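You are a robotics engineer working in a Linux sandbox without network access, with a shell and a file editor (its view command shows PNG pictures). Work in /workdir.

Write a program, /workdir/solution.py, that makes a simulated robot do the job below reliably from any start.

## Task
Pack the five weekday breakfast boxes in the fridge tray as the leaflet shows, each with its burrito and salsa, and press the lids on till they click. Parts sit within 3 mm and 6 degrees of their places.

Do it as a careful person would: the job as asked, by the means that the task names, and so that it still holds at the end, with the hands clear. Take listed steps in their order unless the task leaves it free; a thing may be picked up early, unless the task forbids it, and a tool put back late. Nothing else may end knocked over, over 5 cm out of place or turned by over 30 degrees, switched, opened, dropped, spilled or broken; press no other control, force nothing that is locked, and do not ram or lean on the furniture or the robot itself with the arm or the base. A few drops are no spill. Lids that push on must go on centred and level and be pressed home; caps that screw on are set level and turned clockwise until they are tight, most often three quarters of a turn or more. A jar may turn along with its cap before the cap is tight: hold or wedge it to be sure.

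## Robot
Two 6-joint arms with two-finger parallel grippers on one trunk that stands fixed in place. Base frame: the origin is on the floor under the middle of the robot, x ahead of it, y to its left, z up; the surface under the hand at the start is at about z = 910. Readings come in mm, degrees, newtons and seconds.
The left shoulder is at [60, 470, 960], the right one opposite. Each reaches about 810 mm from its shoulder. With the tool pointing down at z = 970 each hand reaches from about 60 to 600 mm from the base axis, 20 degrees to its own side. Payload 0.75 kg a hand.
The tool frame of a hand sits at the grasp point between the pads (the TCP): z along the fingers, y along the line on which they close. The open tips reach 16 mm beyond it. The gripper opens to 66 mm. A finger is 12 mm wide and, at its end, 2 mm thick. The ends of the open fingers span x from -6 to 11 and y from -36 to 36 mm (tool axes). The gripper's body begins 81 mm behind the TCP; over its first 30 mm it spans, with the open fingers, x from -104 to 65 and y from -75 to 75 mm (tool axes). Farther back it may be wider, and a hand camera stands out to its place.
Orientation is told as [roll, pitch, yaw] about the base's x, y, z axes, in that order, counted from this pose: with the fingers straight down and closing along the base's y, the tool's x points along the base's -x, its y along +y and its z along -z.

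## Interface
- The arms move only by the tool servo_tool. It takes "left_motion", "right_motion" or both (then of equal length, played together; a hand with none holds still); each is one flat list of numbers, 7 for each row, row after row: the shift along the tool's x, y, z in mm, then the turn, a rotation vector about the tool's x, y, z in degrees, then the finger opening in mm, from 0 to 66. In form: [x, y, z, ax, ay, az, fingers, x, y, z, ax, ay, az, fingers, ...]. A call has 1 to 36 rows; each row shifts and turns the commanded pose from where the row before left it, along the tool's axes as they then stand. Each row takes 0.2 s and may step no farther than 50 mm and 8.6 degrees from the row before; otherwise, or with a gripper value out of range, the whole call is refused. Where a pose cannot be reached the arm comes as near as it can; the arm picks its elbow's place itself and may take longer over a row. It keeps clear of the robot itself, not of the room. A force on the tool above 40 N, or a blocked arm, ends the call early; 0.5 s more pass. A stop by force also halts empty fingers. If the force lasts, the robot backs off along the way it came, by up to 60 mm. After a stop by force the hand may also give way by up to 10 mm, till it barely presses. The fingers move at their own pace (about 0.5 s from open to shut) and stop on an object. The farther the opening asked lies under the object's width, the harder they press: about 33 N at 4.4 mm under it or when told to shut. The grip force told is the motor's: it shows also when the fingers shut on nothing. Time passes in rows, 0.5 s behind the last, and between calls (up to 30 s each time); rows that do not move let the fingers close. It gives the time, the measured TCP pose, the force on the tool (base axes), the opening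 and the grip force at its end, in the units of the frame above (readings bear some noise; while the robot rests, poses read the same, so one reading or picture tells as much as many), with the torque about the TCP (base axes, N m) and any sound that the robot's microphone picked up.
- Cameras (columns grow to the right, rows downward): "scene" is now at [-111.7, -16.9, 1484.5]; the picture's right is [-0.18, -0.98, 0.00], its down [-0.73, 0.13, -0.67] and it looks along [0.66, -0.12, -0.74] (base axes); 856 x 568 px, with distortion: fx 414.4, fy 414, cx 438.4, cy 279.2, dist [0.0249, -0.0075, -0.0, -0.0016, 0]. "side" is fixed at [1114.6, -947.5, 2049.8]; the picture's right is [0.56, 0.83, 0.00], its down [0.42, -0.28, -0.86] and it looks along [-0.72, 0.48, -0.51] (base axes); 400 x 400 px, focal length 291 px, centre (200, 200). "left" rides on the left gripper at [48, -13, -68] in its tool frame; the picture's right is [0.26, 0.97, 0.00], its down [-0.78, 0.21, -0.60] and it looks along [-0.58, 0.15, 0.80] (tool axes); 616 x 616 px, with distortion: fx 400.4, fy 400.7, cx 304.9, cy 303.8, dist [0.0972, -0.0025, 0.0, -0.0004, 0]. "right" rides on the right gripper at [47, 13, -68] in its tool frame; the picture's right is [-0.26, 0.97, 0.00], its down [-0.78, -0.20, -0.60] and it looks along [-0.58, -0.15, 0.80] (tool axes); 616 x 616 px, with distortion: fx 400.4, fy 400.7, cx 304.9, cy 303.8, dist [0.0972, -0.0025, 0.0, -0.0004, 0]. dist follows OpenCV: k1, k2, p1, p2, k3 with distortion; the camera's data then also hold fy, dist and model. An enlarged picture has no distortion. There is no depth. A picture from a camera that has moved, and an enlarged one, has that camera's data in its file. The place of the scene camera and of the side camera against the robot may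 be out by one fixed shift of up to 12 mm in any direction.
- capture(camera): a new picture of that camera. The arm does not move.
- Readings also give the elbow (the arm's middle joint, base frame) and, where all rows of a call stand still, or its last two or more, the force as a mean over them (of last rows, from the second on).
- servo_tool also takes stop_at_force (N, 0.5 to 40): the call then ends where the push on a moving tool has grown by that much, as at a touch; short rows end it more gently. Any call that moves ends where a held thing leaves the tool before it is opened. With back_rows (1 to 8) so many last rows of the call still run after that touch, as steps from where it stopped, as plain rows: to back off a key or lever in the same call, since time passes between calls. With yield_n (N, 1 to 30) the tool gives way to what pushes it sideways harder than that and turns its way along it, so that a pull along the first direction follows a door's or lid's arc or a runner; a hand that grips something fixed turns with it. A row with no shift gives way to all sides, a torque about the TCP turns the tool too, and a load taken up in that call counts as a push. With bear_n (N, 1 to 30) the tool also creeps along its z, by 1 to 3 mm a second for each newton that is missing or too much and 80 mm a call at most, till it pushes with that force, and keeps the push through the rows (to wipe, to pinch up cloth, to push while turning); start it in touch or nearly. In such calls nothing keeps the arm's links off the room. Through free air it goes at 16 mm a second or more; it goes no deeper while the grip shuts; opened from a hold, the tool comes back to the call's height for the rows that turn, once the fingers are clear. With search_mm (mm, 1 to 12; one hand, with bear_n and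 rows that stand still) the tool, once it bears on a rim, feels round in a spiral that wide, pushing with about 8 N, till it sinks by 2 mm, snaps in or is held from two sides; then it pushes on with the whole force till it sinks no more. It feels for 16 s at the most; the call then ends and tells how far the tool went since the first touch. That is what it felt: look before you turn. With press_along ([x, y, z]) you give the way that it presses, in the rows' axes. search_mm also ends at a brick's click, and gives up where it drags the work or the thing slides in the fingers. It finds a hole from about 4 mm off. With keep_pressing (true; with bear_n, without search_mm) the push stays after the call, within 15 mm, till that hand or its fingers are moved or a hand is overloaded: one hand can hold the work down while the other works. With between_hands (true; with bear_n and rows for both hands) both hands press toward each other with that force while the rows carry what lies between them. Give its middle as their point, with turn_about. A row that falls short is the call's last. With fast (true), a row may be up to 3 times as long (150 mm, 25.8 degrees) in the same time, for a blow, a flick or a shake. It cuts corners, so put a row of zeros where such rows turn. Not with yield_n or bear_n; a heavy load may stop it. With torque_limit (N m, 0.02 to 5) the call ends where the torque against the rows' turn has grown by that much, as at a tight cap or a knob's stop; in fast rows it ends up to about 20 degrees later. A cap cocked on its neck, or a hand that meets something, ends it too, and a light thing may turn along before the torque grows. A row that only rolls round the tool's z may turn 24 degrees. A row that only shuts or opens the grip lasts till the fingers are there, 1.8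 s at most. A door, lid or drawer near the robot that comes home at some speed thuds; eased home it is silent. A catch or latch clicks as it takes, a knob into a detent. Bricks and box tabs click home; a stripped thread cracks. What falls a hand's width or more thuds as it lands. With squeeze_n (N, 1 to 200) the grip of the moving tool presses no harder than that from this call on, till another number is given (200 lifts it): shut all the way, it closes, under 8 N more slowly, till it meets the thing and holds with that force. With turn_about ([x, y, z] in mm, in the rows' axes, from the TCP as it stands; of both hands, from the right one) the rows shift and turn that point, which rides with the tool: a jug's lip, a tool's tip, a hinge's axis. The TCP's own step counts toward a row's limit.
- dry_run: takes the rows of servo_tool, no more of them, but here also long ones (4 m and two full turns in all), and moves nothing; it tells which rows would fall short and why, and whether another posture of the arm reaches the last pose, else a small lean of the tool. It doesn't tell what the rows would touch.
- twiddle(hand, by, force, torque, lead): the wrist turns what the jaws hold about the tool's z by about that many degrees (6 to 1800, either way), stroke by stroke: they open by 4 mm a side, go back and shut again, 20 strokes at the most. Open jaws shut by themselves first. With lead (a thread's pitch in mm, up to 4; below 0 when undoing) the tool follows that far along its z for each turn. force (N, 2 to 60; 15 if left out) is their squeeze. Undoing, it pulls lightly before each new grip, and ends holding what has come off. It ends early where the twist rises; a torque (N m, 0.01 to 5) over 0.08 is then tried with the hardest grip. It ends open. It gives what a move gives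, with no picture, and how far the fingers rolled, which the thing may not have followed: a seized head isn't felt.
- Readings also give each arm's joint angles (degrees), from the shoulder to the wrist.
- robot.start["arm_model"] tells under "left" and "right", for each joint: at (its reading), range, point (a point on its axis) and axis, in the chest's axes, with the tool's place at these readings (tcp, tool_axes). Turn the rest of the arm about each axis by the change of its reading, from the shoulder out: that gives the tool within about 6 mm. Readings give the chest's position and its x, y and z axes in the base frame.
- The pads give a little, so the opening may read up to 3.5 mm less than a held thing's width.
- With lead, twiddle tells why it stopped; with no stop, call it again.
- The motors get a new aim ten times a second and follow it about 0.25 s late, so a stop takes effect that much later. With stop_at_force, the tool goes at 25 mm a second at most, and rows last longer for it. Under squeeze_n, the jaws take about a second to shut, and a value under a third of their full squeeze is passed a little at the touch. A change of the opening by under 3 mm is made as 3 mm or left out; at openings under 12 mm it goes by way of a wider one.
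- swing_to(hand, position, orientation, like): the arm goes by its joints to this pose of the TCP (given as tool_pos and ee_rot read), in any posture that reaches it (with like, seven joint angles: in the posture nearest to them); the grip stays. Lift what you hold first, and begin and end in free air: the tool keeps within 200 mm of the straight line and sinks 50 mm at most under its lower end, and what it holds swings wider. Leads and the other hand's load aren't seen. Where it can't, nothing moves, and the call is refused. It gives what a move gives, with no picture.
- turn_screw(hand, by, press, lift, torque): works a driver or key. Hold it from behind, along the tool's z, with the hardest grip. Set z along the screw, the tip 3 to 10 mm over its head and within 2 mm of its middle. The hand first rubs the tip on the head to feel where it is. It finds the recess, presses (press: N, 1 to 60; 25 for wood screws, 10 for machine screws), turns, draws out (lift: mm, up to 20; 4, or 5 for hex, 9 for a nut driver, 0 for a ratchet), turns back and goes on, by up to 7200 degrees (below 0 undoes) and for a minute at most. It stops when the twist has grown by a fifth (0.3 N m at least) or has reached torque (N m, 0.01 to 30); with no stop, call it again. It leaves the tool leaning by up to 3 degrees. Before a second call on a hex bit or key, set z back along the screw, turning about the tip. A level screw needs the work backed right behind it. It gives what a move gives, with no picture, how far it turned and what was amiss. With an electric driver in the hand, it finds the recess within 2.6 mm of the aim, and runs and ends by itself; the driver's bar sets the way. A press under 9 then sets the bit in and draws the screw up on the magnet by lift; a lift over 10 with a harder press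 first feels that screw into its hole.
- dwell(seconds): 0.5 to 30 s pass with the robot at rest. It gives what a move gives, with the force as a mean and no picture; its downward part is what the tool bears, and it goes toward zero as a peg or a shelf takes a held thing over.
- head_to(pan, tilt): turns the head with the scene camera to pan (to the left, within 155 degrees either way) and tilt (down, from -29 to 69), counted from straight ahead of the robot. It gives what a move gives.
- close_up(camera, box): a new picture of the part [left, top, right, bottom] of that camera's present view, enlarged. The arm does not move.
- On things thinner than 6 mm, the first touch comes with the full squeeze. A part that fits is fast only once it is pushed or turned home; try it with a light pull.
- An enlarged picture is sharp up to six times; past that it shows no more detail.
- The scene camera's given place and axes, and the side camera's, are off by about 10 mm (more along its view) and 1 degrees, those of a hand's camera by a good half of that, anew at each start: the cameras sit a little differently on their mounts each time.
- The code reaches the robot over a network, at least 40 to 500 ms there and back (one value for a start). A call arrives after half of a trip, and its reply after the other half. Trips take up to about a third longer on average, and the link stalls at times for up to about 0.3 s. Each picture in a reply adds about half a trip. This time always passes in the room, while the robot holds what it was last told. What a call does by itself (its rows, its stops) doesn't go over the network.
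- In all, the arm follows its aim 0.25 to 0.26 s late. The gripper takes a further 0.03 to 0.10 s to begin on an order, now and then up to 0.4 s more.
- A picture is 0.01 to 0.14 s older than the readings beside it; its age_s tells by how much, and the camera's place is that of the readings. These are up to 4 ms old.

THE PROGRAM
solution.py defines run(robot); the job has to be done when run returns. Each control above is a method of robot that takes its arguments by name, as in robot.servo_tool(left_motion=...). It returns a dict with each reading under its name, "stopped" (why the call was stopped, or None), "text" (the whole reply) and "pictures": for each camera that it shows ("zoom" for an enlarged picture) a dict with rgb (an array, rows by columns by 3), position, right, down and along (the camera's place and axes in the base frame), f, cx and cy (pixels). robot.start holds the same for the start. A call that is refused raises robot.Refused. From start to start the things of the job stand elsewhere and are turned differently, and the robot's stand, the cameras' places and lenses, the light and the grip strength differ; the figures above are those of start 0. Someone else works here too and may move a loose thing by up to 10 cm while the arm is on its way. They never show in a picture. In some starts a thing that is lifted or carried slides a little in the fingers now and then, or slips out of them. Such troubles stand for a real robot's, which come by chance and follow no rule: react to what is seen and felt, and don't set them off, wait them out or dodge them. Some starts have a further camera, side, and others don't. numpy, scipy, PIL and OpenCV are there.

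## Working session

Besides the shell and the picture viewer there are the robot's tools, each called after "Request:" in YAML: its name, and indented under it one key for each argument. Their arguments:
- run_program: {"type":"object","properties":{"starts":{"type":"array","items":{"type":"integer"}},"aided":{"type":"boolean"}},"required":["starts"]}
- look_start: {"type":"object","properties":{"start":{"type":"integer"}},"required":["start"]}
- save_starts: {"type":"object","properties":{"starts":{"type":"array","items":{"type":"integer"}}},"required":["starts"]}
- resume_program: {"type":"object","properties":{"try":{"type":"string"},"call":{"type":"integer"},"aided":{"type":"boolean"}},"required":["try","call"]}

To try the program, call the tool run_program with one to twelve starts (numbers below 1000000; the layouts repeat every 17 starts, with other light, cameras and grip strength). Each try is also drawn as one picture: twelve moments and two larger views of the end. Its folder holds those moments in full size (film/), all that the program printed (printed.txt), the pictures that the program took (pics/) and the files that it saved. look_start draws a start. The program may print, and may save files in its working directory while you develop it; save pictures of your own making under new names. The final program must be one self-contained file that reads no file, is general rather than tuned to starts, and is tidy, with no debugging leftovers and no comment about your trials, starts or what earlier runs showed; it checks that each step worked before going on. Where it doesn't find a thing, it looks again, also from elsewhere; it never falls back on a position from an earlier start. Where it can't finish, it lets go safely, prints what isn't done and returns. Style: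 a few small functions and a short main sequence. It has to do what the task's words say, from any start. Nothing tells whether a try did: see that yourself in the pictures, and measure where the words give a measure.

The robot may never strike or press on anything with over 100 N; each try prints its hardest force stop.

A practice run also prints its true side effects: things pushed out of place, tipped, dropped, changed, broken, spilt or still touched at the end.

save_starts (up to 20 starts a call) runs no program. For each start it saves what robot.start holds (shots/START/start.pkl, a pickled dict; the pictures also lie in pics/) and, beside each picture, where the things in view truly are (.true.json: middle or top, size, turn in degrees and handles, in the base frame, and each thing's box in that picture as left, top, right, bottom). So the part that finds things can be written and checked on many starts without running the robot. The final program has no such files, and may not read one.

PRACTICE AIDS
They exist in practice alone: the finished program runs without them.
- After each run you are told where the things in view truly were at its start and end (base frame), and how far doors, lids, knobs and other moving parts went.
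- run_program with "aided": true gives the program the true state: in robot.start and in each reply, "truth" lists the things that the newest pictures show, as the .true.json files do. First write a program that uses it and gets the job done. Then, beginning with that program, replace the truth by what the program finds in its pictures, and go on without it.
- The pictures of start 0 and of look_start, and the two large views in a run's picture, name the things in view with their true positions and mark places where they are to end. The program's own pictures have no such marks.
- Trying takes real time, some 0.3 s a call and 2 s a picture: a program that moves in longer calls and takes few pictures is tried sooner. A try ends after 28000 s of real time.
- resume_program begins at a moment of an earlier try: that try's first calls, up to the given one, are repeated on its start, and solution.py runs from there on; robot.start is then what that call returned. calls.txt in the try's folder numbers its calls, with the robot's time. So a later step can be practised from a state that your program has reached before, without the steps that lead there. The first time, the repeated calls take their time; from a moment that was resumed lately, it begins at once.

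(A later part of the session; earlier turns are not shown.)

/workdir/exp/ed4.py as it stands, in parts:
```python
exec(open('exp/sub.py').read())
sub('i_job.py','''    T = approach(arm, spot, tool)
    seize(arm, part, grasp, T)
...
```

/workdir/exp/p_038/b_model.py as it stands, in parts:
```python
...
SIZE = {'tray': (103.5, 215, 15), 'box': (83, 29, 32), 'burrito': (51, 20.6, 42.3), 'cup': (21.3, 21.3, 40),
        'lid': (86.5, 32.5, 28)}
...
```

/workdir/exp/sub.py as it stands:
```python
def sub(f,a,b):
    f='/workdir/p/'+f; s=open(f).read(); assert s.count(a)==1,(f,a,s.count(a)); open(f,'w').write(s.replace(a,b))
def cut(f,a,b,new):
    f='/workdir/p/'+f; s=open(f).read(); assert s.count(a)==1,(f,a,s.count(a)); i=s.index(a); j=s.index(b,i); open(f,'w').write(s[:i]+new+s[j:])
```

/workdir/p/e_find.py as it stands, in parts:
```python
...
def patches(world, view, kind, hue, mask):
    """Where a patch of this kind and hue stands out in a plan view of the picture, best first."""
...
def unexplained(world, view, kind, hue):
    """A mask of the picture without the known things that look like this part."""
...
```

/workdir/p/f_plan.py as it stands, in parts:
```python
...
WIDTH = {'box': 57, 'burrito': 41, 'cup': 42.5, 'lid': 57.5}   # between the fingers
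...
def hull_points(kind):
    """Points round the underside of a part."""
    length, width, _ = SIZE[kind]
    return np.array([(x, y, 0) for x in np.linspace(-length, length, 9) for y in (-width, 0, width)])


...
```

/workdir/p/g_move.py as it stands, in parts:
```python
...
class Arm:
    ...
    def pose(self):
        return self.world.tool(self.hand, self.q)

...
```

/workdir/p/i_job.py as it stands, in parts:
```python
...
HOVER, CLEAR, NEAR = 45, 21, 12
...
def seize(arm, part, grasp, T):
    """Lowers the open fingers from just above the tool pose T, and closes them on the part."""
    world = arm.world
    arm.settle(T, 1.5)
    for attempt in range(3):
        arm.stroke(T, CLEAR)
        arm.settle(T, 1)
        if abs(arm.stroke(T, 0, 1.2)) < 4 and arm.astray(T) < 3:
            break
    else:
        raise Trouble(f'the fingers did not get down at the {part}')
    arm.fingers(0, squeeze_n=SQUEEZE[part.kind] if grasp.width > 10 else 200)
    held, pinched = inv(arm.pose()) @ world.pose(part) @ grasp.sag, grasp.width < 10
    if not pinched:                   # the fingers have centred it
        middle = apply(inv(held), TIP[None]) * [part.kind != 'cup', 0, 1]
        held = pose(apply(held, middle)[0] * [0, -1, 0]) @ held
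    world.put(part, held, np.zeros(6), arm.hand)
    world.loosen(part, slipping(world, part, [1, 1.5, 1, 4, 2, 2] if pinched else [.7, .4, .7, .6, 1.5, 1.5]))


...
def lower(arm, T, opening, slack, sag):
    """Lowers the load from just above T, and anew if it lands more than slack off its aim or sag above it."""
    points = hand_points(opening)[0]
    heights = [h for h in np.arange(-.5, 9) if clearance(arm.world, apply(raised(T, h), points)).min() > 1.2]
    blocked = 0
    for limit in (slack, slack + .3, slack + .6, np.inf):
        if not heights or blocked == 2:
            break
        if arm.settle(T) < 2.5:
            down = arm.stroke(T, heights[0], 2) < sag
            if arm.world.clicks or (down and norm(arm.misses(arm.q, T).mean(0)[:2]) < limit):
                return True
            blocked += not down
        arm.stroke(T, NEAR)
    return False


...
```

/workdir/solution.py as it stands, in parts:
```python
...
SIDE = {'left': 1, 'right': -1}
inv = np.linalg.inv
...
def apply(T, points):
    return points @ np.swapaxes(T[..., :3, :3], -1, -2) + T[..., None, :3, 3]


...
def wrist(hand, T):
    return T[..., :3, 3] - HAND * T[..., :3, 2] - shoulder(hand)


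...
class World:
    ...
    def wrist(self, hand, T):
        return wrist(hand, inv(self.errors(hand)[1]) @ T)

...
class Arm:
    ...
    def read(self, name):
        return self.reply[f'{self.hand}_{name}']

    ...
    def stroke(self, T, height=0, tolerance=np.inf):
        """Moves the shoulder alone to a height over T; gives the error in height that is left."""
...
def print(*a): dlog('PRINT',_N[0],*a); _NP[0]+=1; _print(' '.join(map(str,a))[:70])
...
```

```bash
cd /workdir; cat > exp/ed5.py <<'E'
exec(open('exp/sub.py').read())
sub('i_job.py',"np.arange(-.5, 9) if clearance","np.arange(-.5, NEAR + 2) if clearance")
sub('i_job.py',"abs(arm.stroke(T, 0, 1.2)) < 4 and","abs(arm.stroke(T, 0, 1.2)) < 4 + attempt / 2 and")
E
python3 exp/ed5.py; cat p/[a-y]_*.py > solution.py; python3 exp/smoke.py 30; awk 'length>120{print FILENAME": "FNR": "length}' solution.py; python3 -m pyflakes solution.py 2>&1 | head; grep -n "open(\|pickle\|truth" solution.py
```

```text
smoke ok
solution.py: 136: 121
solution.py: 714: 122
solution.py: 883: 124
solution.py: 919: 122
solution.py: 930: 121
solution.py: 952: 127
solution.py: 1072: 121
solution.py: 1086: 123
solution.py: 1265: 121
solution.py: 1274: 121
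solution.py: 1285: 123
python3.13: No module named pyflakes
```

```bash
cd /workdir; awk 'length>120{print FILENAME": "FNR": "$0}' p/*.py; python3 - <<'E'
import ast,re
s=open('/workdir/solution.py').read(); t=ast.parse(s)
names=[n.name for n in ast.walk(t) if isinstance(n,(ast.FunctionDef,ast.ClassDef))]+[x.id for n in t.body if isinstance(n,ast.Assign) for tg in n.targets for x in ast.walk(tg) if isinstance(x,ast.Name)]
print([n for n in names if len(re.findall(r'\b'+n+r'\b',s))<2])
for f in ast.walk(t):
    if isinstance(f,ast.FunctionDef):
        st={n.id for n in ast.walk(f) if isinstance(n,ast.Name) and isinstance(n.ctx,ast.Store)}|{a.arg for a in f.args.args}
        ld={n.id for n in ast.walk(f) if isinstance(n,ast.Name) and isinstance(n.ctx,ast.Load)}
        u=st-ld-{'_','self'}
        if u: print(f.name,u)
E
```

```text
p/b_model.py: 5:         'blue': (-.8, -.2, 1), 'clear': (-4, 0, 4), 'milky': (0, 1.3, 1.7), 'bright': (1, 1, 1), 'dark': (-.3, -.3, -.3)}
p/e_find.py: 164:     for T in patches(world, view, 'lid', 'milky', unexplained(world, view, 'lid', 'milky')) if part.kind == 'lid' else ():
p/f_plan.py: 97:     spots = {'box': [(x, 0, 18, yaw, WIDTH[kind], (x / 60) ** 2) for x in range(-60, 61, 15) for yaw in (0, 180)] + pinches,
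p/f_plan.py: 133:         options += [Grasp(hand, 62 * s, -8, 14, skew - 90, -tilt, OPEN - 3, 8 + abs(skew) / 10, 28 * s, (-50 * s, -42, 0))
p/f_plan.py: 144:                for x, y, yaw in walls for hand, z, tilt, skew in product(SIDE, (23, 26), (45, 52, 58, 63), (0, -12, 12))]
p/f_plan.py: 166:         self.tools = self.variants[:, None] @ np.array([grasp.T if picking else inv(grasp.sag) @ grasp.T for grasp in options])
p/g_move.py: 19:     return sum((axes * np.cross(at - points, force)).sum(1) * (np.arange(6) < count) for at, force, count in loads) / 1e3
p/g_move.py: 33:     return np.vstack([a + eased(int(abs((b - a) / paces).max()) + 1)[:, None] * (b - a) for a, b in zip(stops, stops[1:])])
p/g_move.py: 212:         return np.vstack([points, apply(self.world.pose(part), hull_points(part.kind) - [0, 0, SIZE[part.kind][0] / 4])])
p/g_move.py: 221:         a, b = [np.r_[np.degrees(np.arctan2(y, x)), np.hypot(x, y), z] for x, y, z in wrist(self.hand, np.array([A, B]))]
p/g_move.py: 232:         """Ways that take the load straight to some point and on, turning it before, after or there, the tool uprighted."""
['run', '__str__']
```

```bash
cd /workdir; cat > exp/ed6.py <<'E'
exec(open('exp/sub.py').read())
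sub('b_model.py',"""'milky': (0, 1.3, 1.7), 'bright': (1, 1, 1), 'dark': (-.3, -.3, -.3)}""","""'milky': (0, 1.3, 1.7), 'bright': (1, 1, 1),
        'dark': (-.3, -.3, -.3)}""")
sub('e_find.py',"""    for T in patches(world, view, 'lid', 'milky', unexplained(world, view, 'lid', 'milky')) if part.kind == 'lid' else ():
""","""    if part.kind != 'lid':
        return
    for T in patches(world, view, 'lid', 'milky', unexplained(world, view, 'lid', 'milky')):
""")
sub('f_plan.py',"""    spots = {'box': [(x, 0, 18, yaw, WIDTH[kind], (x / 60) ** 2) for x in range(-60, 61, 15) for yaw in (0, 180)] + pinches,
""","""    across = [(x, 0, 18, yaw, WIDTH[kind], (x / 60) ** 2) for x in range(-60, 61, 15) for yaw in (0, 180)]
    spots = {'box': across + pinches,
""")
sub('f_plan.py',"""OPEN - 3, 8 + abs(skew) / 10, 28 * s, (-50 * s, -42, 0))
                    for tilt""","""OPEN - 3, 8 + abs(skew) / 10,
                          spin=28 * s, way=(-50 * s, -42, 0))
                    for tilt""")
sub('f_plan.py',"for x, y, yaw in walls for hand, z, tilt, skew in product(SIDE, (23, 26), (45, 52, 58, 63), (0, -12, 12))]","for (x, y, yaw), hand, z, tilt, skew in product(walls, SIDE, (23, 26), (45, 52, 58, 63), (0, -12, 12))]")
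sub('f_plan.py',"""        self.tools = self.variants[:, None] @ np.array([grasp.T if picking else inv(grasp.sag) @ grasp.T for grasp in options])
""","""        on_part = np.array([grasp.T if picking else inv(grasp.sag) @ grasp.T for grasp in options])
        self.tools = self.variants[:, None] @ on_part
""")
sub('g_move.py',"""    return sum((axes * np.cross(at - points, force)).sum(1) * (np.arange(6) < count) for at, force, count in loads) / 1e3
""","""    return sum((axes * np.cross(at - points, force)).sum(1) * (np.arange(6) < count)
               for at, force, count in loads) / 1e3
""")
sub('g_move.py',"""[:, None] * (b - a) for a, b in zip(stops, stops[1:])])""","""[:, None] * (b - a)
                      for a, b in zip(stops, stops[1:])])""")
sub('g_move.py',"""        return np.vstack([points, apply(self.world.pose(part), hull_points(part.kind) - [0, 0, SIZE[part.kind][0] / 4])])
""","""        under = hull_points(part.kind) - [0, 0, SIZE[part.kind][0] / 4]
        return np.vstack([points, apply(self.world.pose(part), under)])
""")
sub('g_move.py',"""np.hypot(x, y), z] for x, y, z in wrist(self.hand, np.array([A, B]))]""","""np.hypot(x, y), z]
                for x, y, z in wrist(self.hand, np.array([A, B]))]""")
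sub('g_move.py','"""Ways that take the load straight to some point and on, turning it before, after or there, the tool uprighted."""','"""Ways that take the load straight to some point and on, turning it before, after or at that point."""')
E
python3 exp/ed6.py; cat p/[a-y]_*.py > solution.py; awk 'length>120' solution.py; python3 exp/smoke.py 30; python3 exp/job_sim.py 0 15 | cut -c1-400; cp solution.py exp/solution_040.py
```

```text
smoke ok
15 box:L-15/41 box:Rp-31/41 box:L45/35 box:R-45/35 box:Lp81/41 box:Lp-81/55 box:Lp-81/51 box:L-60/35 box:L-15/35 bur:R3/28 bur:R3/28 bur:R3/41 bur:L3/28 bur:L-7/55 bur:L3/41 cup:R0/51 cup:R0/41 cup:R0/35 cup:R0/35 cup:R0/28 lid:R-30/28 lid:L-30/35 lid:R-60/41 lid:R45/46 lid:R-30/28 DRAG(767,-409,-35) lid:R-30/28 T=1099 clear 4 cpu 46
```

Request:
run_program:
  starts: [200,201,202,203,204,205,206,207,208,209,210,211]
  aided: false

```text
start 200: the program crashed; ended at 881 s after 411 calls; force stops 0; side effects: none; picture: runs/040_start200/film.png
truly, at the start (base frame, mm): fridge tray middle [546.0, 58.0, 918.0], turned -89.0 degrees; breakfast box middle [425.0, 392.0, 926.0], turned 178.0 degrees; red-taped burrito middle [364.0, 255.0, 931.0], turned -80.0 degrees; salsa cup middle [304.0, -126.0, 930.0], turned 62.0 degrees; breakfast box middle [655.0, 391.0, 926.0], turned 166.0 degrees; green-taped burrito middle [359.0, -50.0, 931.0], turned -89.0 degrees; salsa cup middle [400.0, -111.0, 930.0], turned -86.0 degrees; breakfast box middle [795.0, 429.0, 926.0], turned 13.0 degrees; red-taped burrito middle [346.0, 97.0, 931.0], turned -92.0 degrees; salsa cup middle [367.0, -178.0, 930.0], turned -90.0 degrees; breakfast box middle [335.0, 415.0, 926.0], turned -173.0 degrees; green-taped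 burrito middle [345.0, 166.0, 931.0], turned -92.0 degrees; salsa cup middle [324.0, -244.0, 930.0], turned 69.0 degrees; breakfast box middle [560.0, 414.0, 926.0], turned -179.0 degrees; red-taped burrito middle [340.0, 34.0, 931.0], turned -87.0 degrees; salsa cup middle [435.0, -234.0, 930.0], turned 45.0 degrees
truly, at the end (base frame, mm): fridge tray middle [546.0, 58.0, 918.0], turned -89.0 degrees; breakfast box middle [551.0, 229.0, 932.0], turned -89.0 degrees; red-taped burrito middle [577.0, 230.0, 941.0], turned -90.0 degrees; salsa cup middle [355.0, 88.0, 930.0], turned 28.0 degrees; breakfast box middle [552.0, 144.0, 932.0], turned -89.0 degrees; green-taped burrito middle [582.0, -28.0, 941.0], turned -89.0 degrees; salsa cup middle [494.0, 227.0, 940.0], turned -6.0 degrees; breakfast box middle [554.0, 59.0, 932.0], turned -88.0 degrees; red-taped burrito middle [580.0, 59.0, 941.0], turned -88.0 degrees; salsa cup middle [367.0, -178.0, 930.0], turned -90.0 degrees; breakfast box middle [556.0, -29.0, 932.0], turned -89.0 degrees; green-taped burrito middle [578.0, 144.0, 941.0], turned -89.0 degrees; salsa cup middle [324.0, -244.0, 930.0], turned 69.0 degrees; breakfast box middle [557.0, -114.0, 932.0], turned -89.0 degrees; red-taped burrito middle [581.0, -114.0, 941.0], turned -89.0 degrees; salsa cup middle [435.0, -234.0, 930.0], turned 45.0 degrees
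Trying again: stopped in row 18 (left hand): the held thing left the tool; the commanded pose is now the measured one
Traceback (most recent call last):
  File "solution.py", line 1813, in run
    persist(arms, advance, 120)
    ~~~~~~~^^^^^^^^^^^^^^^^^^^^
  File "solution.py", line 1799, in persist
    recover(arms)
    ~~~~~~~^^^^^^
  File "solution.py", line 1765, in recover
    inspect(arm, pose([*here[:2, 3], TABLE]), 290)
    ~~~~~~~^^^^^^^^^^^^^^^^^^^^^^^^^^^^^^^^^^^^^^^
  File "solution.py", line 1405, in inspect
    return arm.look()
           ~~~~~~~~^^
  File "solution.py", line 1349, in look
    return observe(self.world, self.view)
  File "solution.py", line 786, in observe
    discover(world, view)
    ~~~~~~~~^^^^^^^^^^^^^
  File "solution.py", line 750, in discover
    adopt(world, view, missing[0], list(part_guesses(world, view, missing[0], T)))
                                   ~~~~^^^^^^^^^^^^^^^^^^^^^^^^^^^^^^^^^^^^^^^^^^
  File "solution.py", line 704, in part_guesses
    if bool(beneath(world, kind, pose(middle), 0)) == (height > 30) and room_distance(world, middle) > 0:
                                                                        ~~~~~~~~~~~~~^^^^^^^^^^^^^^^
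  File "solution.py", line 847, in room_distance
    return np.min([leaflet, z, COUNTER[1] - points[..., 0], upper_arms], 0)
           ~~~~~~^^^^^^^^^^^^^^^^^^^^^^^^^^^^^^^^^^^^^^^^^^^^^^^^^^^^^^^^^^
ValueError: setting an array element with a sequence. The requested array has an inhomogeneous shape after 1 dimensions. The detected shape was (4,) + inhomogeneous part.

start 201: the program ran to its end; ended at 1615 s after 703 calls; force stops 0; side effects: none; picture: runs/040_start201/film.png
truly, at the start (base frame, mm): fridge tray middle [546.0, -74.0, 918.0], turned -90.0 degrees; breakfast box middle [429.0, 318.0, 926.0], turned -175.0 degrees; red-taped burrito middle [350.0, 167.0, 931.0], turned -87.0 degrees; salsa cup middle [303.0, -211.0, 930.0], turned -82.0 degrees; breakfast box middle [614.0, 278.0, 926.0], turned 177.0 degrees; green-taped burrito middle [357.0, -141.0, 931.0], turned -88.0 degrees; salsa cup middle [397.0, -216.0, 930.0], turned -98.0 degrees; breakfast box middle [762.0, 264.0, 926.0], turned -70.0 degrees; red-taped burrito middle [365.0, -3.0, 931.0], turned -95.0 degrees; salsa cup middle [332.0, -272.0, 930.0], turned -89.0 degrees; breakfast box middle [345.0, 325.0, 926.0], turned 179.0 degrees; green-taped burrito middle [358.0, 85.0, 931.0], turned -68.0 degrees; salsa cup middle [350.0, -339.0, 930.0], turned -85.0 degrees; breakfast box middle [522.0, 273.0, 926.0], turned 180.0 degrees; red-taped burrito middle [366.0, -81.0, 931.0], turned -89.0 degrees; salsa cup middle [451.0, -340.0, 930.0], turned 71.0 degrees
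truly, at the end (base frame, mm): fridge tray middle [546.0, -74.0, 918.0], turned -90.0 degrees; breakfast box middle [556.0, 98.0, 932.0], turned -90.0 degrees; red-taped burrito middle [582.0, 97.0, 941.0], turned -90.0 degrees; salsa cup middle [499.0, 13.0, 940.0], turned -41.0 degrees; breakfast box middle [557.0, 13.0, 932.0], turned -89.0 degrees; green-taped burrito middle [580.0, -160.0, 941.0], turned -90.0 degrees; salsa cup middle [499.0, 98.0, 940.0], turned -22.0 degrees; breakfast box middle [556.0, -73.0, 932.0], turned -90.0 degrees; red-taped burrito middle [581.0, -73.0, 941.0], turned -90.0 degrees; salsa cup middle [498.0, -74.0, 940.0], turned -21.0 degrees; breakfast box middle [554.0, -159.0, 932.0], turned -90.0 degrees; green-taped burrito middle [582.0, 12.0, 941.0], turned -90.0 degrees; salsa cup middle [497.0, -160.0, 940.0], turned -51.0 degrees; breakfast box middle [555.0, -245.0, 932.0], turned -90.0 degrees; red-taped burrito middle [581.0, -245.0, 941.0], turned -91.0 degrees; salsa cup middle [499.0, -244.0, 940.0], turned 53.0 degrees
Trying again: the clear lid does not go down
Trying again: the clear lid does not go down
All five boxes are packed and their lids have clicked.

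start 202: the program crashed; ended at 1094 s after 488 calls; force stops 0; side effects: none; picture: runs/040_start202/film.png
truly, at the start (base frame, mm): fridge tray middle [556.0, -82.0, 918.0], turned -90.0 degrees; breakfast box middle [427.0, 293.0, 926.0], turned 174.0 degrees; red-taped burrito middle [364.0, 153.0, 931.0], turned -85.0 degrees; salsa cup middle [316.0, -209.0, 930.0], turned -99.0 degrees; breakfast box middle [675.0, 255.0, 926.0], turned 161.0 degrees; green-taped burrito middle [368.0, -145.0, 931.0], turned -87.0 degrees; salsa cup middle [409.0, -214.0, 930.0], turned -101.0 degrees; breakfast box middle [812.0, 255.0, 926.0], turned -167.0 degrees; red-taped burrito middle [376.0, 3.0, 931.0], turned -82.0 degrees; salsa cup middle [407.0, -276.0, 930.0], turned -2.0 degrees; breakfast box middle [333.0, 303.0, 926.0], turned -176.0 degrees; green-taped burrito middle [380.0, 85.0, 931.0], turned -93.0 degrees; salsa cup middle [328.0, -326.0, 930.0], turned 57.0 degrees; breakfast box middle [531.0, 279.0, 926.0], turned -179.0 degrees; red-taped burrito middle [374.0, -70.0, 931.0], turned -83.0 degrees; salsa cup middle [414.0, -336.0, 930.0], turned -91.0 degrees
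truly, at the end (base frame, mm): fridge tray middle [556.0, -82.0, 918.0], turned -90.0 degrees; breakfast box middle [564.0, 90.0, 932.0], turned -90.0 degrees; red-taped burrito middle [590.0, 91.0, 941.0], turned -89.0 degrees; salsa cup middle [507.0, 4.0, 940.0], turned -12.0 degrees; breakfast box middle [563.0, 5.0, 932.0], turned -90.0 degrees; green-taped burrito middle [590.0, -167.0, 941.0], turned -89.0 degrees; salsa cup middle [507.0, 91.0, 940.0], turned -46.0 degrees; breakfast box middle [565.0, -82.0, 932.0], turned -90.0 degrees; red-taped burrito middle [590.0, -82.0, 941.0], turned -89.0 degrees; salsa cup middle [509.0, -82.0, 940.0], turned 69.0 degrees; breakfast box middle [565.0, -168.0, 932.0], turned -89.0 degrees; green-taped burrito middle [590.0, 5.0, 941.0], turned -89.0 degrees; salsa cup middle [315.0, -331.0, 930.0], turned 56.0 degrees; breakfast box middle [565.0, -255.0, 932.0], turned -90.0 degrees; red-taped burrito middle [591.0, -254.0, 941.0], turned -90.0 degrees; salsa cup middle [414.0, -336.0, 930.0], turned -91.0 degrees
ight hand): the held thing left the tool; the commanded pose is now the measured one
Trying again: the green burrito has moved
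Trying again: stopped in row 9 (right hand): the held thing left the tool; the commanded pose is now the measured one
Traceback (most recent call last):
  File "solution.py", line 1813, in run
    persist(arms, advance, 120)
    ~~~~~~~^^^^^^^^^^^^^^^^^^^^
  File "solution.py", line 1799, in persist
    recover(arms)
    ~~~~~~~^^^^^^
  File "solution.py", line 1765, in recover
    inspect(arm, pose([*here[:2, 3], TABLE]), 290)
    ~~~~~~~^^^^^^^^^^^^^^^^^^^^^^^^^^^^^^^^^^^^^^^
  File "solution.py", line 1405, in inspect
    return arm.look()
           ~~~~~~~~^^
  File "solution.py", line 1349, in look
    return observe(self.world, self.view)
  File "solution.py", line 786, in observe
    discover(world, view)
    ~~~~~~~~^^^^^^^^^^^^^
  File "solution.py", line 750, in discover
    adopt(world, view, missing[0], list(part_guesses(world, view, missing[0], T)))
                                   ~~~~^^^^^^^^^^^^^^^^^^^^^^^^^^^^^^^^^^^^^^^^^^
  File "solution.py", line 704, in part_guesses
    if bool(beneath(world, kind, pose(middle), 0)) == (height > 30) and room_distance(world, middle) > 0:
                                                                        ~~~~~~~~~~~~~^^^^^^^^^^^^^^^
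  File "solution.py", line 847, in room_distance
    return np.min([leaflet, z, COUNTER[1] - points[..., 0], upper_arms], 0)
           ~~~~~~^^^^^^^^^^^^^^^^^^^^^^^^^^^^^^^^^^^^^^^^^^^^^^^^^^^^^^^^^^
ValueError: setting an array element with a sequence. The requested array has an inhomogeneous shape after 1 dimensions. The detected shape was (4,) + inhomogeneous part.

start 203: the program ran to its end; ended at 1490 s after 688 calls; force stops 0; side effects: none; picture: runs/040_start203/film.png
truly, at the start (base frame, mm): fridge tray middle [546.0, -74.0, 918.0], turned -90.0 degrees; breakfast box middle [416.0, 307.0, 926.0], turned -179.0 degrees; red-taped burrito middle [367.0, 157.0, 931.0], turned -81.0 degrees; salsa cup middle [310.0, -211.0, 930.0], turned 25.0 degrees; breakfast box middle [608.0, 312.0, 926.0], turned 177.0 degrees; green-taped burrito middle [362.0, -141.0, 931.0], turned -91.0 degrees; salsa cup middle [387.0, -223.0, 930.0], turned -109.0 degrees; breakfast box middle [743.0, 245.0, 926.0], turned -121.0 degrees; red-taped burrito middle [345.0, 2.0, 931.0], turned -80.0 degrees; salsa cup middle [462.0, -335.0, 930.0], turned -169.0 degrees; breakfast box middle [320.0, 402.0, 926.0], turned 165.0 degrees; green-taped burrito middle [348.0, 85.0, 931.0], turned -90.0 degrees; salsa cup middle [304.0, -283.0, 930.0], turned -105.0 degrees; breakfast box middle [523.0, 322.0, 926.0], turned 176.0 degrees; red-taped burrito middle [372.0, -78.0, 931.0], turned -85.0 degrees; salsa cup middle [377.0, -337.0, 930.0], turned 24.0 degrees
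truly, at the end (base frame, mm): fridge tray middle [546.0, -74.0, 918.0], turned -90.0 degrees; breakfast box middle [555.0, 98.0, 932.0], turned -90.0 degrees; red-taped burrito middle [581.0, 98.0, 941.0], turned -90.0 degrees; salsa cup middle [499.0, 11.0, 940.0], turned 85.0 degrees; breakfast box middle [556.0, 13.0, 932.0], turned -89.0 degrees; green-taped burrito middle [582.0, -160.0, 941.0], turned -90.0 degrees; salsa cup middle [498.0, 96.0, 940.0], turned -60.0 degrees; breakfast box middle [556.0, -74.0, 932.0], turned -91.0 degrees; red-taped burrito middle [580.0, -73.0, 941.0], turned -91.0 degrees; salsa cup middle [499.0, -74.0, 940.0], turned -127.0 degrees; breakfast box middle [556.0, -159.0, 932.0], turned -90.0 degrees; green-taped burrito middle [581.0, 13.0, 941.0], turned -90.0 degrees; salsa cup middle [499.0, -159.0, 940.0], turned -110.0 degrees; breakfast box middle [554.0, -246.0, 932.0], turned -90.0 degrees; red-taped burrito middle [579.0, -246.0, 941.0], turned -90.0 degrees; salsa cup middle [497.0, -245.0, 940.0], turned 11.0 degrees
Trying again: the red burrito has moved
All five boxes are packed and their lids have clicked.

start 204: the program ran to its end; ended at 2142 s after 884 calls; force stops 0; side effects: none; picture: runs/040_start204/film.png
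truly, at the start (base frame, mm): fridge tray middle [546.0, -74.0, 918.0], turned -90.0 degrees; breakfast box middle [434.0, 292.0, 926.0], turned -178.0 degrees; red-taped burrito middle [359.0, 158.0, 931.0], turned -98.0 degrees; salsa cup middle [329.0, -268.0, 930.0], turned 153.0 degrees; breakfast box middle [620.0, 261.0, 926.0], turned 177.0 degrees; green-taped burrito middle [371.0, -130.0, 931.0], turned -91.0 degrees; salsa cup middle [367.0, -193.0, 930.0], turned -77.0 degrees; breakfast box middle [734.0, 276.0, 926.0], turned 9.0 degrees; red-taped burrito middle [352.0, 0.0, 931.0], turned -92.0 degrees; salsa cup middle [402.0, -268.0, 930.0], turned -170.0 degrees; breakfast box middle [337.0, 303.0, 926.0], turned 171.0 degrees; green-taped burrito middle [362.0, 75.0, 931.0], turned -95.0 degrees; salsa cup middle [286.0, -386.0, 930.0], turned 150.0 degrees; breakfast box middle [520.0, 285.0, 926.0], turned 179.0 degrees; red-taped burrito middle [364.0, -71.0, 931.0], turned -89.0 degrees; salsa cup middle [403.0, -345.0, 930.0], turned 102.0 degrees
truly, at the end (base frame, mm): fridge tray middle [547.0, -73.0, 918.0], turned -90.0 degrees; breakfast box middle [554.0, 99.0, 932.0], turned -90.0 degrees; red-taped burrito middle [580.0, 99.0, 941.0], turned -90.0 degrees; salsa cup middle [498.0, 13.0, 940.0], turned -140.0 degrees; breakfast box middle [555.0, 14.0, 932.0], turned -90.0 degrees; green-taped burrito middle [581.0, -159.0, 941.0], turned -90.0 degrees; salsa cup middle [496.0, 98.0, 940.0], turned -31.0 degrees; breakfast box middle [556.0, -73.0, 932.0], turned -90.0 degrees; red-taped burrito middle [580.0, -73.0, 941.0], turned -90.0 degrees; salsa cup middle [500.0, -73.0, 940.0], turned -119.0 degrees; breakfast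 box middle [555.0, -159.0, 932.0], turned -91.0 degrees; green-taped burrito middle [581.0, 14.0, 941.0], turned -90.0 degrees; salsa cup middle [498.0, -158.0, 940.0], turned -161.0 degrees; breakfast box middle [556.0, -245.0, 932.0], turned -90.0 degrees; red-taped burrito middle [581.0, -245.0, 941.0], turned -90.0 degrees; salsa cup middle [498.0, -245.0, 940.0], turned 86.0 degrees
Trying again: the blue box has moved
Trying again: stopped in row 9 (right hand): the held thing left the tool; the commanded pose is now the measured one
Trying again: the orange box does not get over its place
Trying again: the clear lid does not go down
Trying again: the clear lid does not go down
All five boxes are packed and their lids have clicked.

start 205: the program ran to its end; ended at 2039 s after 975 calls; force stops 0; side effects: none; picture: runs/040_start205/film.png
truly, at the start (base frame, mm): fridge tray middle [547.0, 26.0, 918.0], turned -90.0 degrees; breakfast box middle [448.0, 406.0, 926.0], turned -179.0 degrees; red-taped burrito middle [355.0, 247.0, 931.0], turned -87.0 degrees; salsa cup middle [342.0, -119.0, 930.0], turned -96.0 degrees; breakfast box middle [705.0, 444.0, 926.0], turned 14.0 degrees; green-taped burrito middle [368.0, -56.0, 931.0], turned -90.0 degrees; salsa cup middle [403.0, -131.0, 930.0], turned -95.0 degrees; breakfast box middle [774.0, 304.0, 926.0], turned -88.0 degrees; red-taped burrito middle [353.0, 113.0, 931.0], turned -86.0 degrees; salsa cup middle [391.0, -229.0, 930.0], turned -98.0 degrees; breakfast box middle [350.0, 386.0, 926.0], turned -13.0 degrees; green-taped burrito middle [370.0, 180.0, 931.0], turned -85.0 degrees; salsa cup middle [324.0, -219.0, 930.0], turned -65.0 degrees; breakfast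 box middle [586.0, 380.0, 926.0], turned -19.0 degrees; red-taped burrito middle [342.0, 30.0, 931.0], turned -86.0 degrees; salsa cup middle [461.0, -228.0, 930.0], turned -165.0 degrees
truly, at the end (base frame, mm): fridge tray middle [547.0, 26.0, 918.0], turned -90.0 degrees; breakfast box middle [555.0, 200.0, 932.0], turned -90.0 degrees; red-taped burrito middle [582.0, 200.0, 941.0], turned -91.0 degrees; salsa cup middle [504.0, 114.0, 940.0], turned -28.0 degrees; breakfast box middle [556.0, 110.0, 932.0], turned -90.0 degrees; green-taped burrito middle [581.0, -60.0, 941.0], turned -90.0 degrees; salsa cup middle [498.0, 199.0, 940.0], turned -22.0 degrees; breakfast box middle [557.0, 24.0, 932.0], turned -90.0 degrees; red-taped burrito middle [582.0, 24.0, 941.0], turned -90.0 degrees; salsa cup middle [500.0, 26.0, 940.0], turned -56.0 degrees; breakfast box middle [554.0, -60.0, 932.0], turned -90.0 degrees; green-taped burrito middle [583.0, 113.0, 941.0], turned -90.0 degrees; salsa cup middle [496.0, -60.0, 940.0], turned 20.0 degrees; breakfast box middle [555.0, -145.0, 932.0], turned -90.0 degrees; red-taped burrito middle [580.0, -146.0, 941.0], turned -90.0 degrees; salsa cup middle [499.0, -145.0, 940.0], turned 178.0 degrees
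Trying again: the orange box has moved
Trying again: the fingers did not get down at the green burrito
Trying again: the fingers did not get down at the green burrito
Trying again: the fingers did not get down at the green burrito
Trying again: the fingers did not get down at the green burrito
Trying again: the orange box has slipped
Trying again: the clear lid does not go down
Not done: TUE box, TUE lid

start 206: the program ran to its end; ended at 1974 s after 840 calls; force stops 0; side effects: none; picture: runs/040_start206/film.png
truly, at the start (base frame, mm): fridge tray middle [548.0, -85.0, 918.0], turned -89.0 degrees; breakfast box middle [421.0, 309.0, 926.0], turned -174.0 degrees; red-taped burrito middle [354.0, 160.0, 931.0], turned -95.0 degrees; salsa cup middle [328.0, -209.0, 930.0], turned -80.0 degrees; breakfast box middle [632.0, 254.0, 926.0], turned 167.0 degrees; green-taped burrito middle [359.0, -137.0, 931.0], turned -79.0 degrees; salsa cup middle [399.0, -208.0, 930.0], turned -88.0 degrees; breakfast box middle [784.0, 241.0, 926.0], turned -58.0 degrees; red-taped burrito middle [367.0, 6.0, 931.0], turned -95.0 degrees; salsa cup middle [402.0, -342.0, 930.0], turned -81.0 degrees; breakfast box middle [317.0, 350.0, 926.0], turned -169.0 degrees; green-taped burrito middle [349.0, 74.0, 931.0], turned -97.0 degrees; salsa cup middle [310.0, -346.0, 930.0], turned -92.0 degrees; breakfast box middle [516.0, 279.0, 926.0], turned -177.0 degrees; red-taped burrito middle [346.0, -66.0, 931.0], turned -90.0 degrees; salsa cup middle [306.0, -277.0, 930.0], turned -168.0 degrees
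truly, at the end (base frame, mm): fridge tray middle [548.0, -85.0, 918.0], turned -89.0 degrees; breakfast box middle [554.0, 87.0, 932.0], turned -89.0 degrees; red-taped burrito middle [580.0, 87.0, 941.0], turned -89.0 degrees; salsa cup middle [500.0, 0.0, 940.0], turned 15.0 degrees; breakfast box middle [557.0, 2.0, 932.0], turned -88.0 degrees; green-taped burrito middle [584.0, -171.0, 941.0], turned 116.0 degrees; salsa cup middle [497.0, 85.0, 940.0], turned -50.0 degrees; breakfast box middle [559.0, -85.0, 932.0], turned -90.0 degrees; red-taped burrito middle [585.0, -86.0, 941.0], turned -89.0 degrees; salsa cup middle [502.0, -85.0, 940.0], turned -27.0 degrees; breakfast box middle [558.0, -170.0, 932.0], turned -89.0 degrees; green-taped burrito middle [581.0, 3.0, 941.0], turned -90.0 degrees; salsa cup middle [502.0, -171.0, 940.0], turned -41.0 degrees; breakfast box middle [559.0, -256.0, 932.0], turned -90.0 degrees; red-taped burrito middle [586.0, -255.0, 941.0], turned -90.0 degrees; salsa cup middle [503.0, -256.0, 940.0], turned 128.0 degrees
Trying again: the red box does not go down
Trying again: stopped in row 6 (right hand): the held thing left the tool; the commanded pose is now the measured one
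Trying again: the clear lid does not go down
All five boxes are packed and their lids have clicked.

start 207: the program ran to its end; ended at 1699 s after 776 calls; force stops 0; side effects: none; picture: runs/040_start207/film.png
truly, at the start (base frame, mm): fridge tray middle [546.0, -74.0, 918.0], turned -90.0 degrees; breakfast box middle [430.0, 291.0, 926.0], turned 178.0 degrees; red-taped burrito middle [354.0, 147.0, 931.0], turned -78.0 degrees; salsa cup middle [328.0, -203.0, 930.0], turned -169.0 degrees; breakfast box middle [632.0, 294.0, 926.0], turned 176.0 degrees; green-taped burrito middle [366.0, -133.0, 931.0], turned -83.0 degrees; salsa cup middle [400.0, -199.0, 930.0], turned -85.0 degrees; breakfast box middle [767.0, 273.0, 926.0], turned -55.0 degrees; red-taped burrito middle [367.0, -1.0, 931.0], turned -82.0 degrees; salsa cup middle [335.0, -290.0, 930.0], turned -112.0 degrees; breakfast box middle [341.0, 380.0, 926.0], turned 173.0 degrees; green-taped burrito middle [350.0, 72.0, 931.0], turned -88.0 degrees; salsa cup middle [308.0, -366.0, 930.0], turned 26.0 degrees; breakfast box middle [534.0, 302.0, 926.0], turned 169.0 degrees; red-taped burrito middle [362.0, -68.0, 931.0], turned -88.0 degrees; salsa cup middle [432.0, -341.0, 930.0], turned -94.0 degrees
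truly, at the end (base frame, mm): fridge tray middle [547.0, -74.0, 918.0], turned -90.0 degrees; breakfast box middle [555.0, 99.0, 932.0], turned -90.0 degrees; red-taped burrito middle [580.0, 98.0, 941.0], turned -90.0 degrees; salsa cup middle [498.0, 13.0, 940.0], turned -121.0 degrees; breakfast box middle [555.0, 13.0, 932.0], turned -89.0 degrees; green-taped burrito middle [581.0, -160.0, 941.0], turned -90.0 degrees; salsa cup middle [498.0, 98.0, 940.0], turned -44.0 degrees; breakfast box middle [555.0, -73.0, 932.0], turned -90.0 degrees; red-taped burrito middle [580.0, -73.0, 941.0], turned -89.0 degrees; salsa cup middle [499.0, -75.0, 940.0], turned -12.0 degrees; breakfast box middle [554.0, -160.0, 932.0], turned -90.0 degrees; green-taped burrito middle [581.0, 12.0, 941.0], turned -90.0 degrees; salsa cup middle [499.0, -160.0, 940.0], turned 96.0 degrees; breakfast box middle [556.0, -244.0, 932.0], turned -90.0 degrees; red-taped burrito middle [581.0, -244.0, 941.0], turned -90.0 degrees; salsa cup middle [500.0, -245.0, 940.0], turned -102.0 degrees
All five boxes are packed and their lids have clicked.

start 208: the program ran to its end; ended at 1491 s after 637 calls; force stops 0; side effects: none; picture: runs/040_start208/film.png
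truly, at the start (base frame, mm): fridge tray middle [546.0, -74.0, 918.0], turned -90.0 degrees; breakfast box middle [423.0, 277.0, 926.0], turned 176.0 degrees; red-taped burrito middle [352.0, 153.0, 931.0], turned -88.0 degrees; salsa cup middle [321.0, -211.0, 930.0], turned -91.0 degrees; breakfast box middle [641.0, 297.0, 926.0], turned 176.0 degrees; green-taped burrito middle [339.0, -153.0, 931.0], turned -90.0 degrees; salsa cup middle [402.0, -214.0, 930.0], turned -90.0 degrees; breakfast box middle [783.0, 203.0, 926.0], turned 82.0 degrees; red-taped burrito middle [349.0, -6.0, 931.0], turned -87.0 degrees; salsa cup middle [401.0, -279.0, 930.0], turned -157.0 degrees; breakfast box middle [329.0, 309.0, 926.0], turned 174.0 degrees; green-taped burrito middle [349.0, 64.0, 931.0], turned -98.0 degrees; salsa cup middle [323.0, -319.0, 930.0], turned -121.0 degrees; breakfast box middle [524.0, 285.0, 926.0], turned -5.0 degrees; red-taped burrito middle [372.0, -75.0, 931.0], turned -90.0 degrees; salsa cup middle [403.0, -354.0, 930.0], turned -78.0 degrees
truly, at the end (base frame, mm): fridge tray middle [546.0, -74.0, 918.0], turned -90.0 degrees; breakfast box middle [555.0, 98.0, 932.0], turned -90.0 degrees; red-taped burrito middle [582.0, 98.0, 941.0], turned -90.0 degrees; salsa cup middle [321.0, -211.0, 930.0], turned -91.0 degrees; breakfast box middle [556.0, 12.0, 932.0], turned -90.0 degrees; green-taped burrito middle [580.0, -161.0, 941.0], turned 91.0 degrees; salsa cup middle [499.0, 99.0, 940.0], turned -130.0 degrees; breakfast box middle [554.0, -73.0, 932.0], turned -90.0 degrees; red-taped burrito middle [349.0, -7.0, 931.0], turned -89.0 degrees; salsa cup middle [497.0, -162.0, 940.0], turned -135.0 degrees; breakfast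 box middle [555.0, -161.0, 932.0], turned -90.0 degrees; green-taped burrito middle [346.0, 39.0, 933.0], turned -91.0 degrees; salsa cup middle [323.0, -319.0, 930.0], turned -121.0 degrees; breakfast box middle [556.0, -245.0, 932.0], turned -90.0 degrees; red-taped burrito middle [581.0, -244.0, 941.0], turned -90.0 degrees; salsa cup middle [498.0, -244.0, 940.0], turned -86.0 degrees
Trying again: stopped in row 4 (left hand): the held thing left the tool; the commanded pose is now the measured one
Trying again: the clear lid has moved
Not done: TUE burrito, WED burrito, TUE cup, WED cup, MON lid, TUE lid, WED lid

start 209: the program ran to its end; ended at 1786 s after 776 calls; force stops 0; side effects: none; picture: runs/040_start209/film.png
truly, at the start (base frame, mm): fridge tray middle [544.0, -58.0, 918.0], turned -90.0 degrees; breakfast box middle [437.0, 292.0, 926.0], turned -180.0 degrees; red-taped burrito middle [364.0, 160.0, 931.0], turned -92.0 degrees; salsa cup middle [303.0, -263.0, 930.0], turned -173.0 degrees; breakfast box middle [606.0, 291.0, 926.0], turned 179.0 degrees; green-taped burrito middle [338.0, -146.0, 931.0], turned -93.0 degrees; salsa cup middle [402.0, -214.0, 930.0], turned -90.0 degrees; breakfast box middle [773.0, 273.0, 926.0], turned 134.0 degrees; red-taped burrito middle [367.0, 6.0, 931.0], turned -87.0 degrees; salsa cup middle [381.0, -281.0, 930.0], turned -83.0 degrees; breakfast box middle [346.0, 304.0, 926.0], turned -171.0 degrees; green-taped burrito middle [360.0, 91.0, 931.0], turned -93.0 degrees; salsa cup middle [331.0, -359.0, 930.0], turned -146.0 degrees; breakfast box middle [513.0, 313.0, 926.0], turned -179.0 degrees; red-taped burrito middle [352.0, -68.0, 931.0], turned -72.0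 degrees; salsa cup middle [451.0, -342.0, 930.0], turned -127.0 degrees
truly, at the end (base frame, mm): fridge tray middle [544.0, -58.0, 918.0], turned -90.0 degrees; breakfast box middle [552.0, 113.0, 932.0], turned -90.0 degrees; red-taped burrito middle [578.0, 114.0, 941.0], turned -90.0 degrees; salsa cup middle [497.0, 30.0, 940.0], turned -132.0 degrees; breakfast box middle [554.0, 29.0, 932.0], turned -90.0 degrees; green-taped burrito middle [577.0, -143.0, 941.0], turned -89.0 degrees; salsa cup middle [494.0, 113.0, 940.0], turned -45.0 degrees; breakfast box middle [553.0, -57.0, 932.0], turned -90.0 degrees; red-taped burrito middle [579.0, -57.0, 941.0], turned -90.0 degrees; salsa cup middle [496.0, -57.0, 940.0], turned -31.0 degrees; breakfast box middle [553.0, -143.0, 932.0], turned -90.0 degrees; green-taped burrito middle [580.0, 28.0, 941.0], turned -90.0 degrees; salsa cup middle [495.0, -143.0, 940.0], turned -132.0 degrees; breakfast box middle [554.0, -229.0, 932.0], turned -90.0 degrees; red-taped burrito middle [580.0, -229.0, 941.0], turned -90.0 degrees; salsa cup middle [498.0, -229.0, 940.0], turned -155.0 degrees
Trying again: the clear lid does not go down
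Trying again: the clear lid does not go down
All five boxes are packed and their lids have clicked.

start 210: the program ran to its end; ended at 1836 s after 738 calls; force stops 0; side effects: none; picture: runs/040_start210/film.png
truly, at the start (base frame, mm): fridge tray middle [546.0, -88.0, 918.0], turned -91.0 degrees; breakfast box middle [429.0, 313.0, 926.0], turned -179.0 degrees; red-taped burrito middle [337.0, 153.0, 931.0], turned -92.0 degrees; salsa cup middle [314.0, -215.0, 930.0], turned 179.0 degrees; breakfast box middle [725.0, 406.0, 926.0], turned 7.0 degrees; green-taped burrito middle [368.0, -144.0, 931.0], turned -89.0 degrees; salsa cup middle [376.0, -212.0, 930.0], turned -87.0 degrees; breakfast box middle [757.0, 251.0, 926.0], turned 79.0 degrees; red-taped burrito middle [342.0, 12.0, 931.0], turned -100.0 degrees; salsa cup middle [367.0, -277.0, 930.0], turned -90.0 degrees; breakfast box middle [345.0, 308.0, 926.0], turned -176.0 degrees; green-taped burrito middle [358.0, 92.0, 931.0], turned -90.0 degrees; salsa cup middle [322.0, -351.0, 930.0], turned -94.0 degrees; breakfast box middle [571.0, 293.0, 926.0], turned 149.0 degrees; red-taped burrito middle [366.0, -81.0, 931.0], turned -86.0 degrees; salsa cup middle [443.0, -348.0, 930.0], turned -93.0 degrees
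truly, at the end (base frame, mm): fridge tray middle [546.0, -88.0, 918.0], turned -91.0 degrees; breakfast box middle [556.0, 83.0, 932.0], turned -91.0 degrees; red-taped burrito middle [582.0, 82.0, 941.0], turned -91.0 degrees; salsa cup middle [498.0, -2.0, 940.0], turned -130.0 degrees; breakfast box middle [556.0, -2.0, 932.0], turned -90.0 degrees; green-taped burrito middle [578.0, -175.0, 941.0], turned -91.0 degrees; salsa cup middle [501.0, 85.0, 940.0], turned -47.0 degrees; breakfast box middle [556.0, -87.0, 932.0], turned -90.0 degrees; red-taped burrito middle [580.0, -87.0, 941.0], turned -91.0 degrees; salsa cup middle [499.0, -86.0, 940.0], turned -29.0 degrees; breakfast box middle [553.0, -174.0, 932.0], turned -90.0 degrees; green-taped burrito middle [581.0, -3.0, 941.0], turned -91.0 degrees; salsa cup middle [496.0, -174.0, 940.0], turned -134.0 degrees; breakfast box middle [552.0, -258.0, 932.0], turned -90.0 degrees; red-taped burrito middle [578.0, -259.0, 941.0], turned -90.0 degrees; salsa cup middle [495.0, -259.0, 940.0], turned -92.0 degrees
All five boxes are packed and their lids have clicked.

start 211: the program ran to its end; ended at 1636 s after 726 calls; force stops 0; side effects: none; picture: runs/040_start211/film.png
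truly, at the start (base frame, mm): fridge tray middle [550.0, -88.0, 918.0], turned -91.0 degrees; breakfast box middle [420.0, 339.0, 926.0], turned 178.0 degrees; red-taped burrito middle [360.0, 148.0, 931.0], turned -98.0 degrees; salsa cup middle [311.0, -267.0, 930.0], turned 107.0 degrees; breakfast box middle [628.0, 337.0, 926.0], turned -176.0 degrees; green-taped burrito middle [353.0, -141.0, 931.0], turned -81.0 degrees; salsa cup middle [402.0, -214.0, 930.0], turned -90.0 degrees; breakfast box middle [773.0, 282.0, 926.0], turned -129.0 degrees; red-taped burrito middle [372.0, 12.0, 931.0], turned -86.0 degrees; salsa cup middle [387.0, -277.0, 930.0], turned -65.0 degrees; breakfast box middle [329.0, 329.0, 926.0], turned 178.0 degrees; green-taped burrito middle [362.0, 78.0, 931.0], turned -89.0 degrees; salsa cup middle [332.0, -355.0, 930.0], turned -99.0 degrees; breakfast box middle [520.0, 240.0, 926.0], turned 16.0 degrees; red-taped burrito middle [358.0, -58.0, 931.0], turned -92.0 degrees; salsa cup middle [420.0, -352.0, 930.0], turned -178.0 degrees
truly, at the end (base frame, mm): fridge tray middle [550.0, -88.0, 918.0], turned -91.0 degrees; breakfast box middle [561.0, 84.0, 932.0], turned -91.0 degrees; red-taped burrito middle [587.0, 82.0, 941.0], turned -90.0 degrees; salsa cup middle [503.0, -2.0, 940.0], turned 177.0 degrees; breakfast box middle [560.0, -3.0, 932.0], turned -91.0 degrees; green-taped burrito middle [583.0, -174.0, 941.0], turned -90.0 degrees; salsa cup middle [504.0, 85.0, 940.0], turned -14.0 degrees; breakfast box middle [559.0, -89.0, 932.0], turned -90.0 degrees; red-taped burrito middle [585.0, -89.0, 941.0], turned -90.0 degrees; salsa cup middle [503.0, -88.0, 940.0], turned -17.0 degrees; breakfast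 box middle [557.0, -175.0, 932.0], turned -91.0 degrees; green-taped burrito middle [587.0, -2.0, 941.0], turned -91.0 degrees; salsa cup middle [500.0, -175.0, 940.0], turned -122.0 degrees; breakfast box middle [558.0, -259.0, 932.0], turned -90.0 degrees; red-taped burrito middle [582.0, -260.0, 941.0], turned -91.0 degrees; salsa cup middle [501.0, -260.0, 940.0], turned 177.0 degrees
Trying again: stopped in row 9 (right hand): the held thing left the tool; the commanded pose is now the measured one
Trying again: stopped in row 7 (right hand): the held thing left the tool; the commanded pose is now the measured one
Trying again: the clear lid has moved
All five boxes are packed and their lids have clicked.
```

View /workdir/runs/040_start208/film.png

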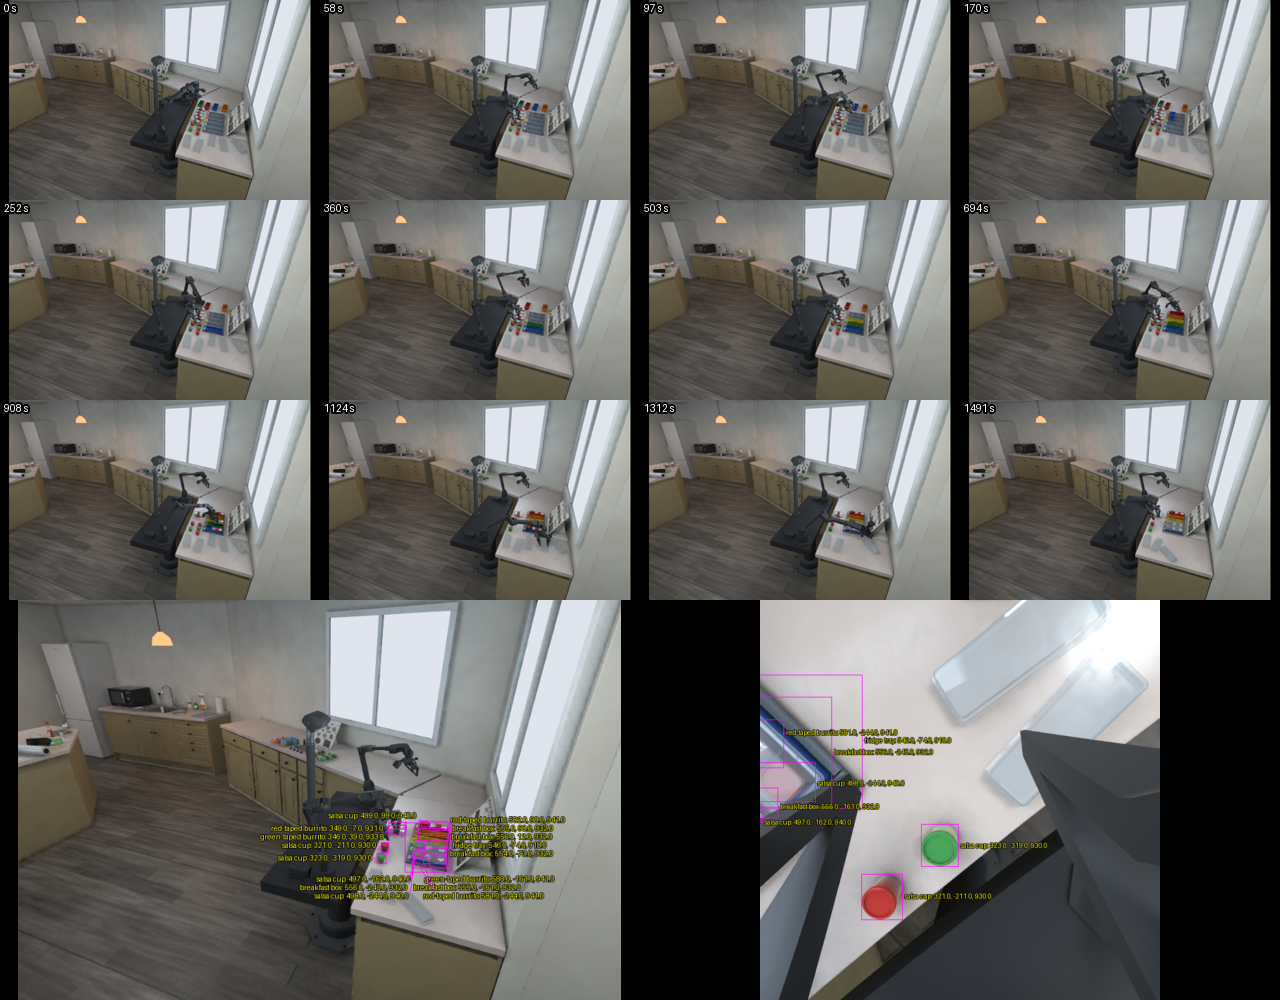

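```bash
cd /workdir; ls runs/040_start208 runs/040_start208/film; ls runs/040_start208/pics | head -8; ls runs/040_start208/pics | wc -l; cat runs/040_start208/pics/$(ls runs/040_start208/pics | grep json | sed -n 20p) | head -c 1500; head -5 runs/040_start208/calls.txt; grep -c "lid does not go down" runs/03[3478]_*/log.txt | grep -v ":0"
```

```text
runs/040_start208:
calls.txt
film
film.png
pics
printed.txt
solution.py

runs/040_start208/film:
00_0s.png
01_58s.png
02_97s.png
03_170s.png
04_252s.png
05_360s.png
06_503s.png
07_694s.png
08_908s.png
09_1124s.png
10_1312s.png
11_1491s.png
000_left.json
000_left.png
000_right.json
000_right.png
000_scene.json
000_scene.png
000_side.json
000_side.png
272
{"position": [333.7, -496.5, 1246.1], "right": [-0.7256, -0.665, -0.1765], "down": [-0.6881, 0.7005, 0.1893], "along": [-0.0022, 0.2588, -0.9659], "f": 400.4, "cx": 304.9, "cy": 303.8, "fy": 400.7, "dist": [0.0972, -0.0025, 0.0, -0.0004, 0], "model": "radial", "age_s": 0.035}1 3.3 s swing_to
2 3.4 s capture
3 13.8 s swing_to
4 13.9 s capture
5 19.3 s swing_to
runs/033_start56/log.txt:2
runs/033_start61/log.txt:4
runs/034_start74/log.txt:2
runs/034_start80/log.txt:4
runs/034_start81/log.txt:6
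runs/034_start83/log.txt:2
runs/037_start108/log.txt:2
runs/037_start114/log.txt:4
runs/037_start115/log.txt:4
runs/038_start130/log.txt:4
```

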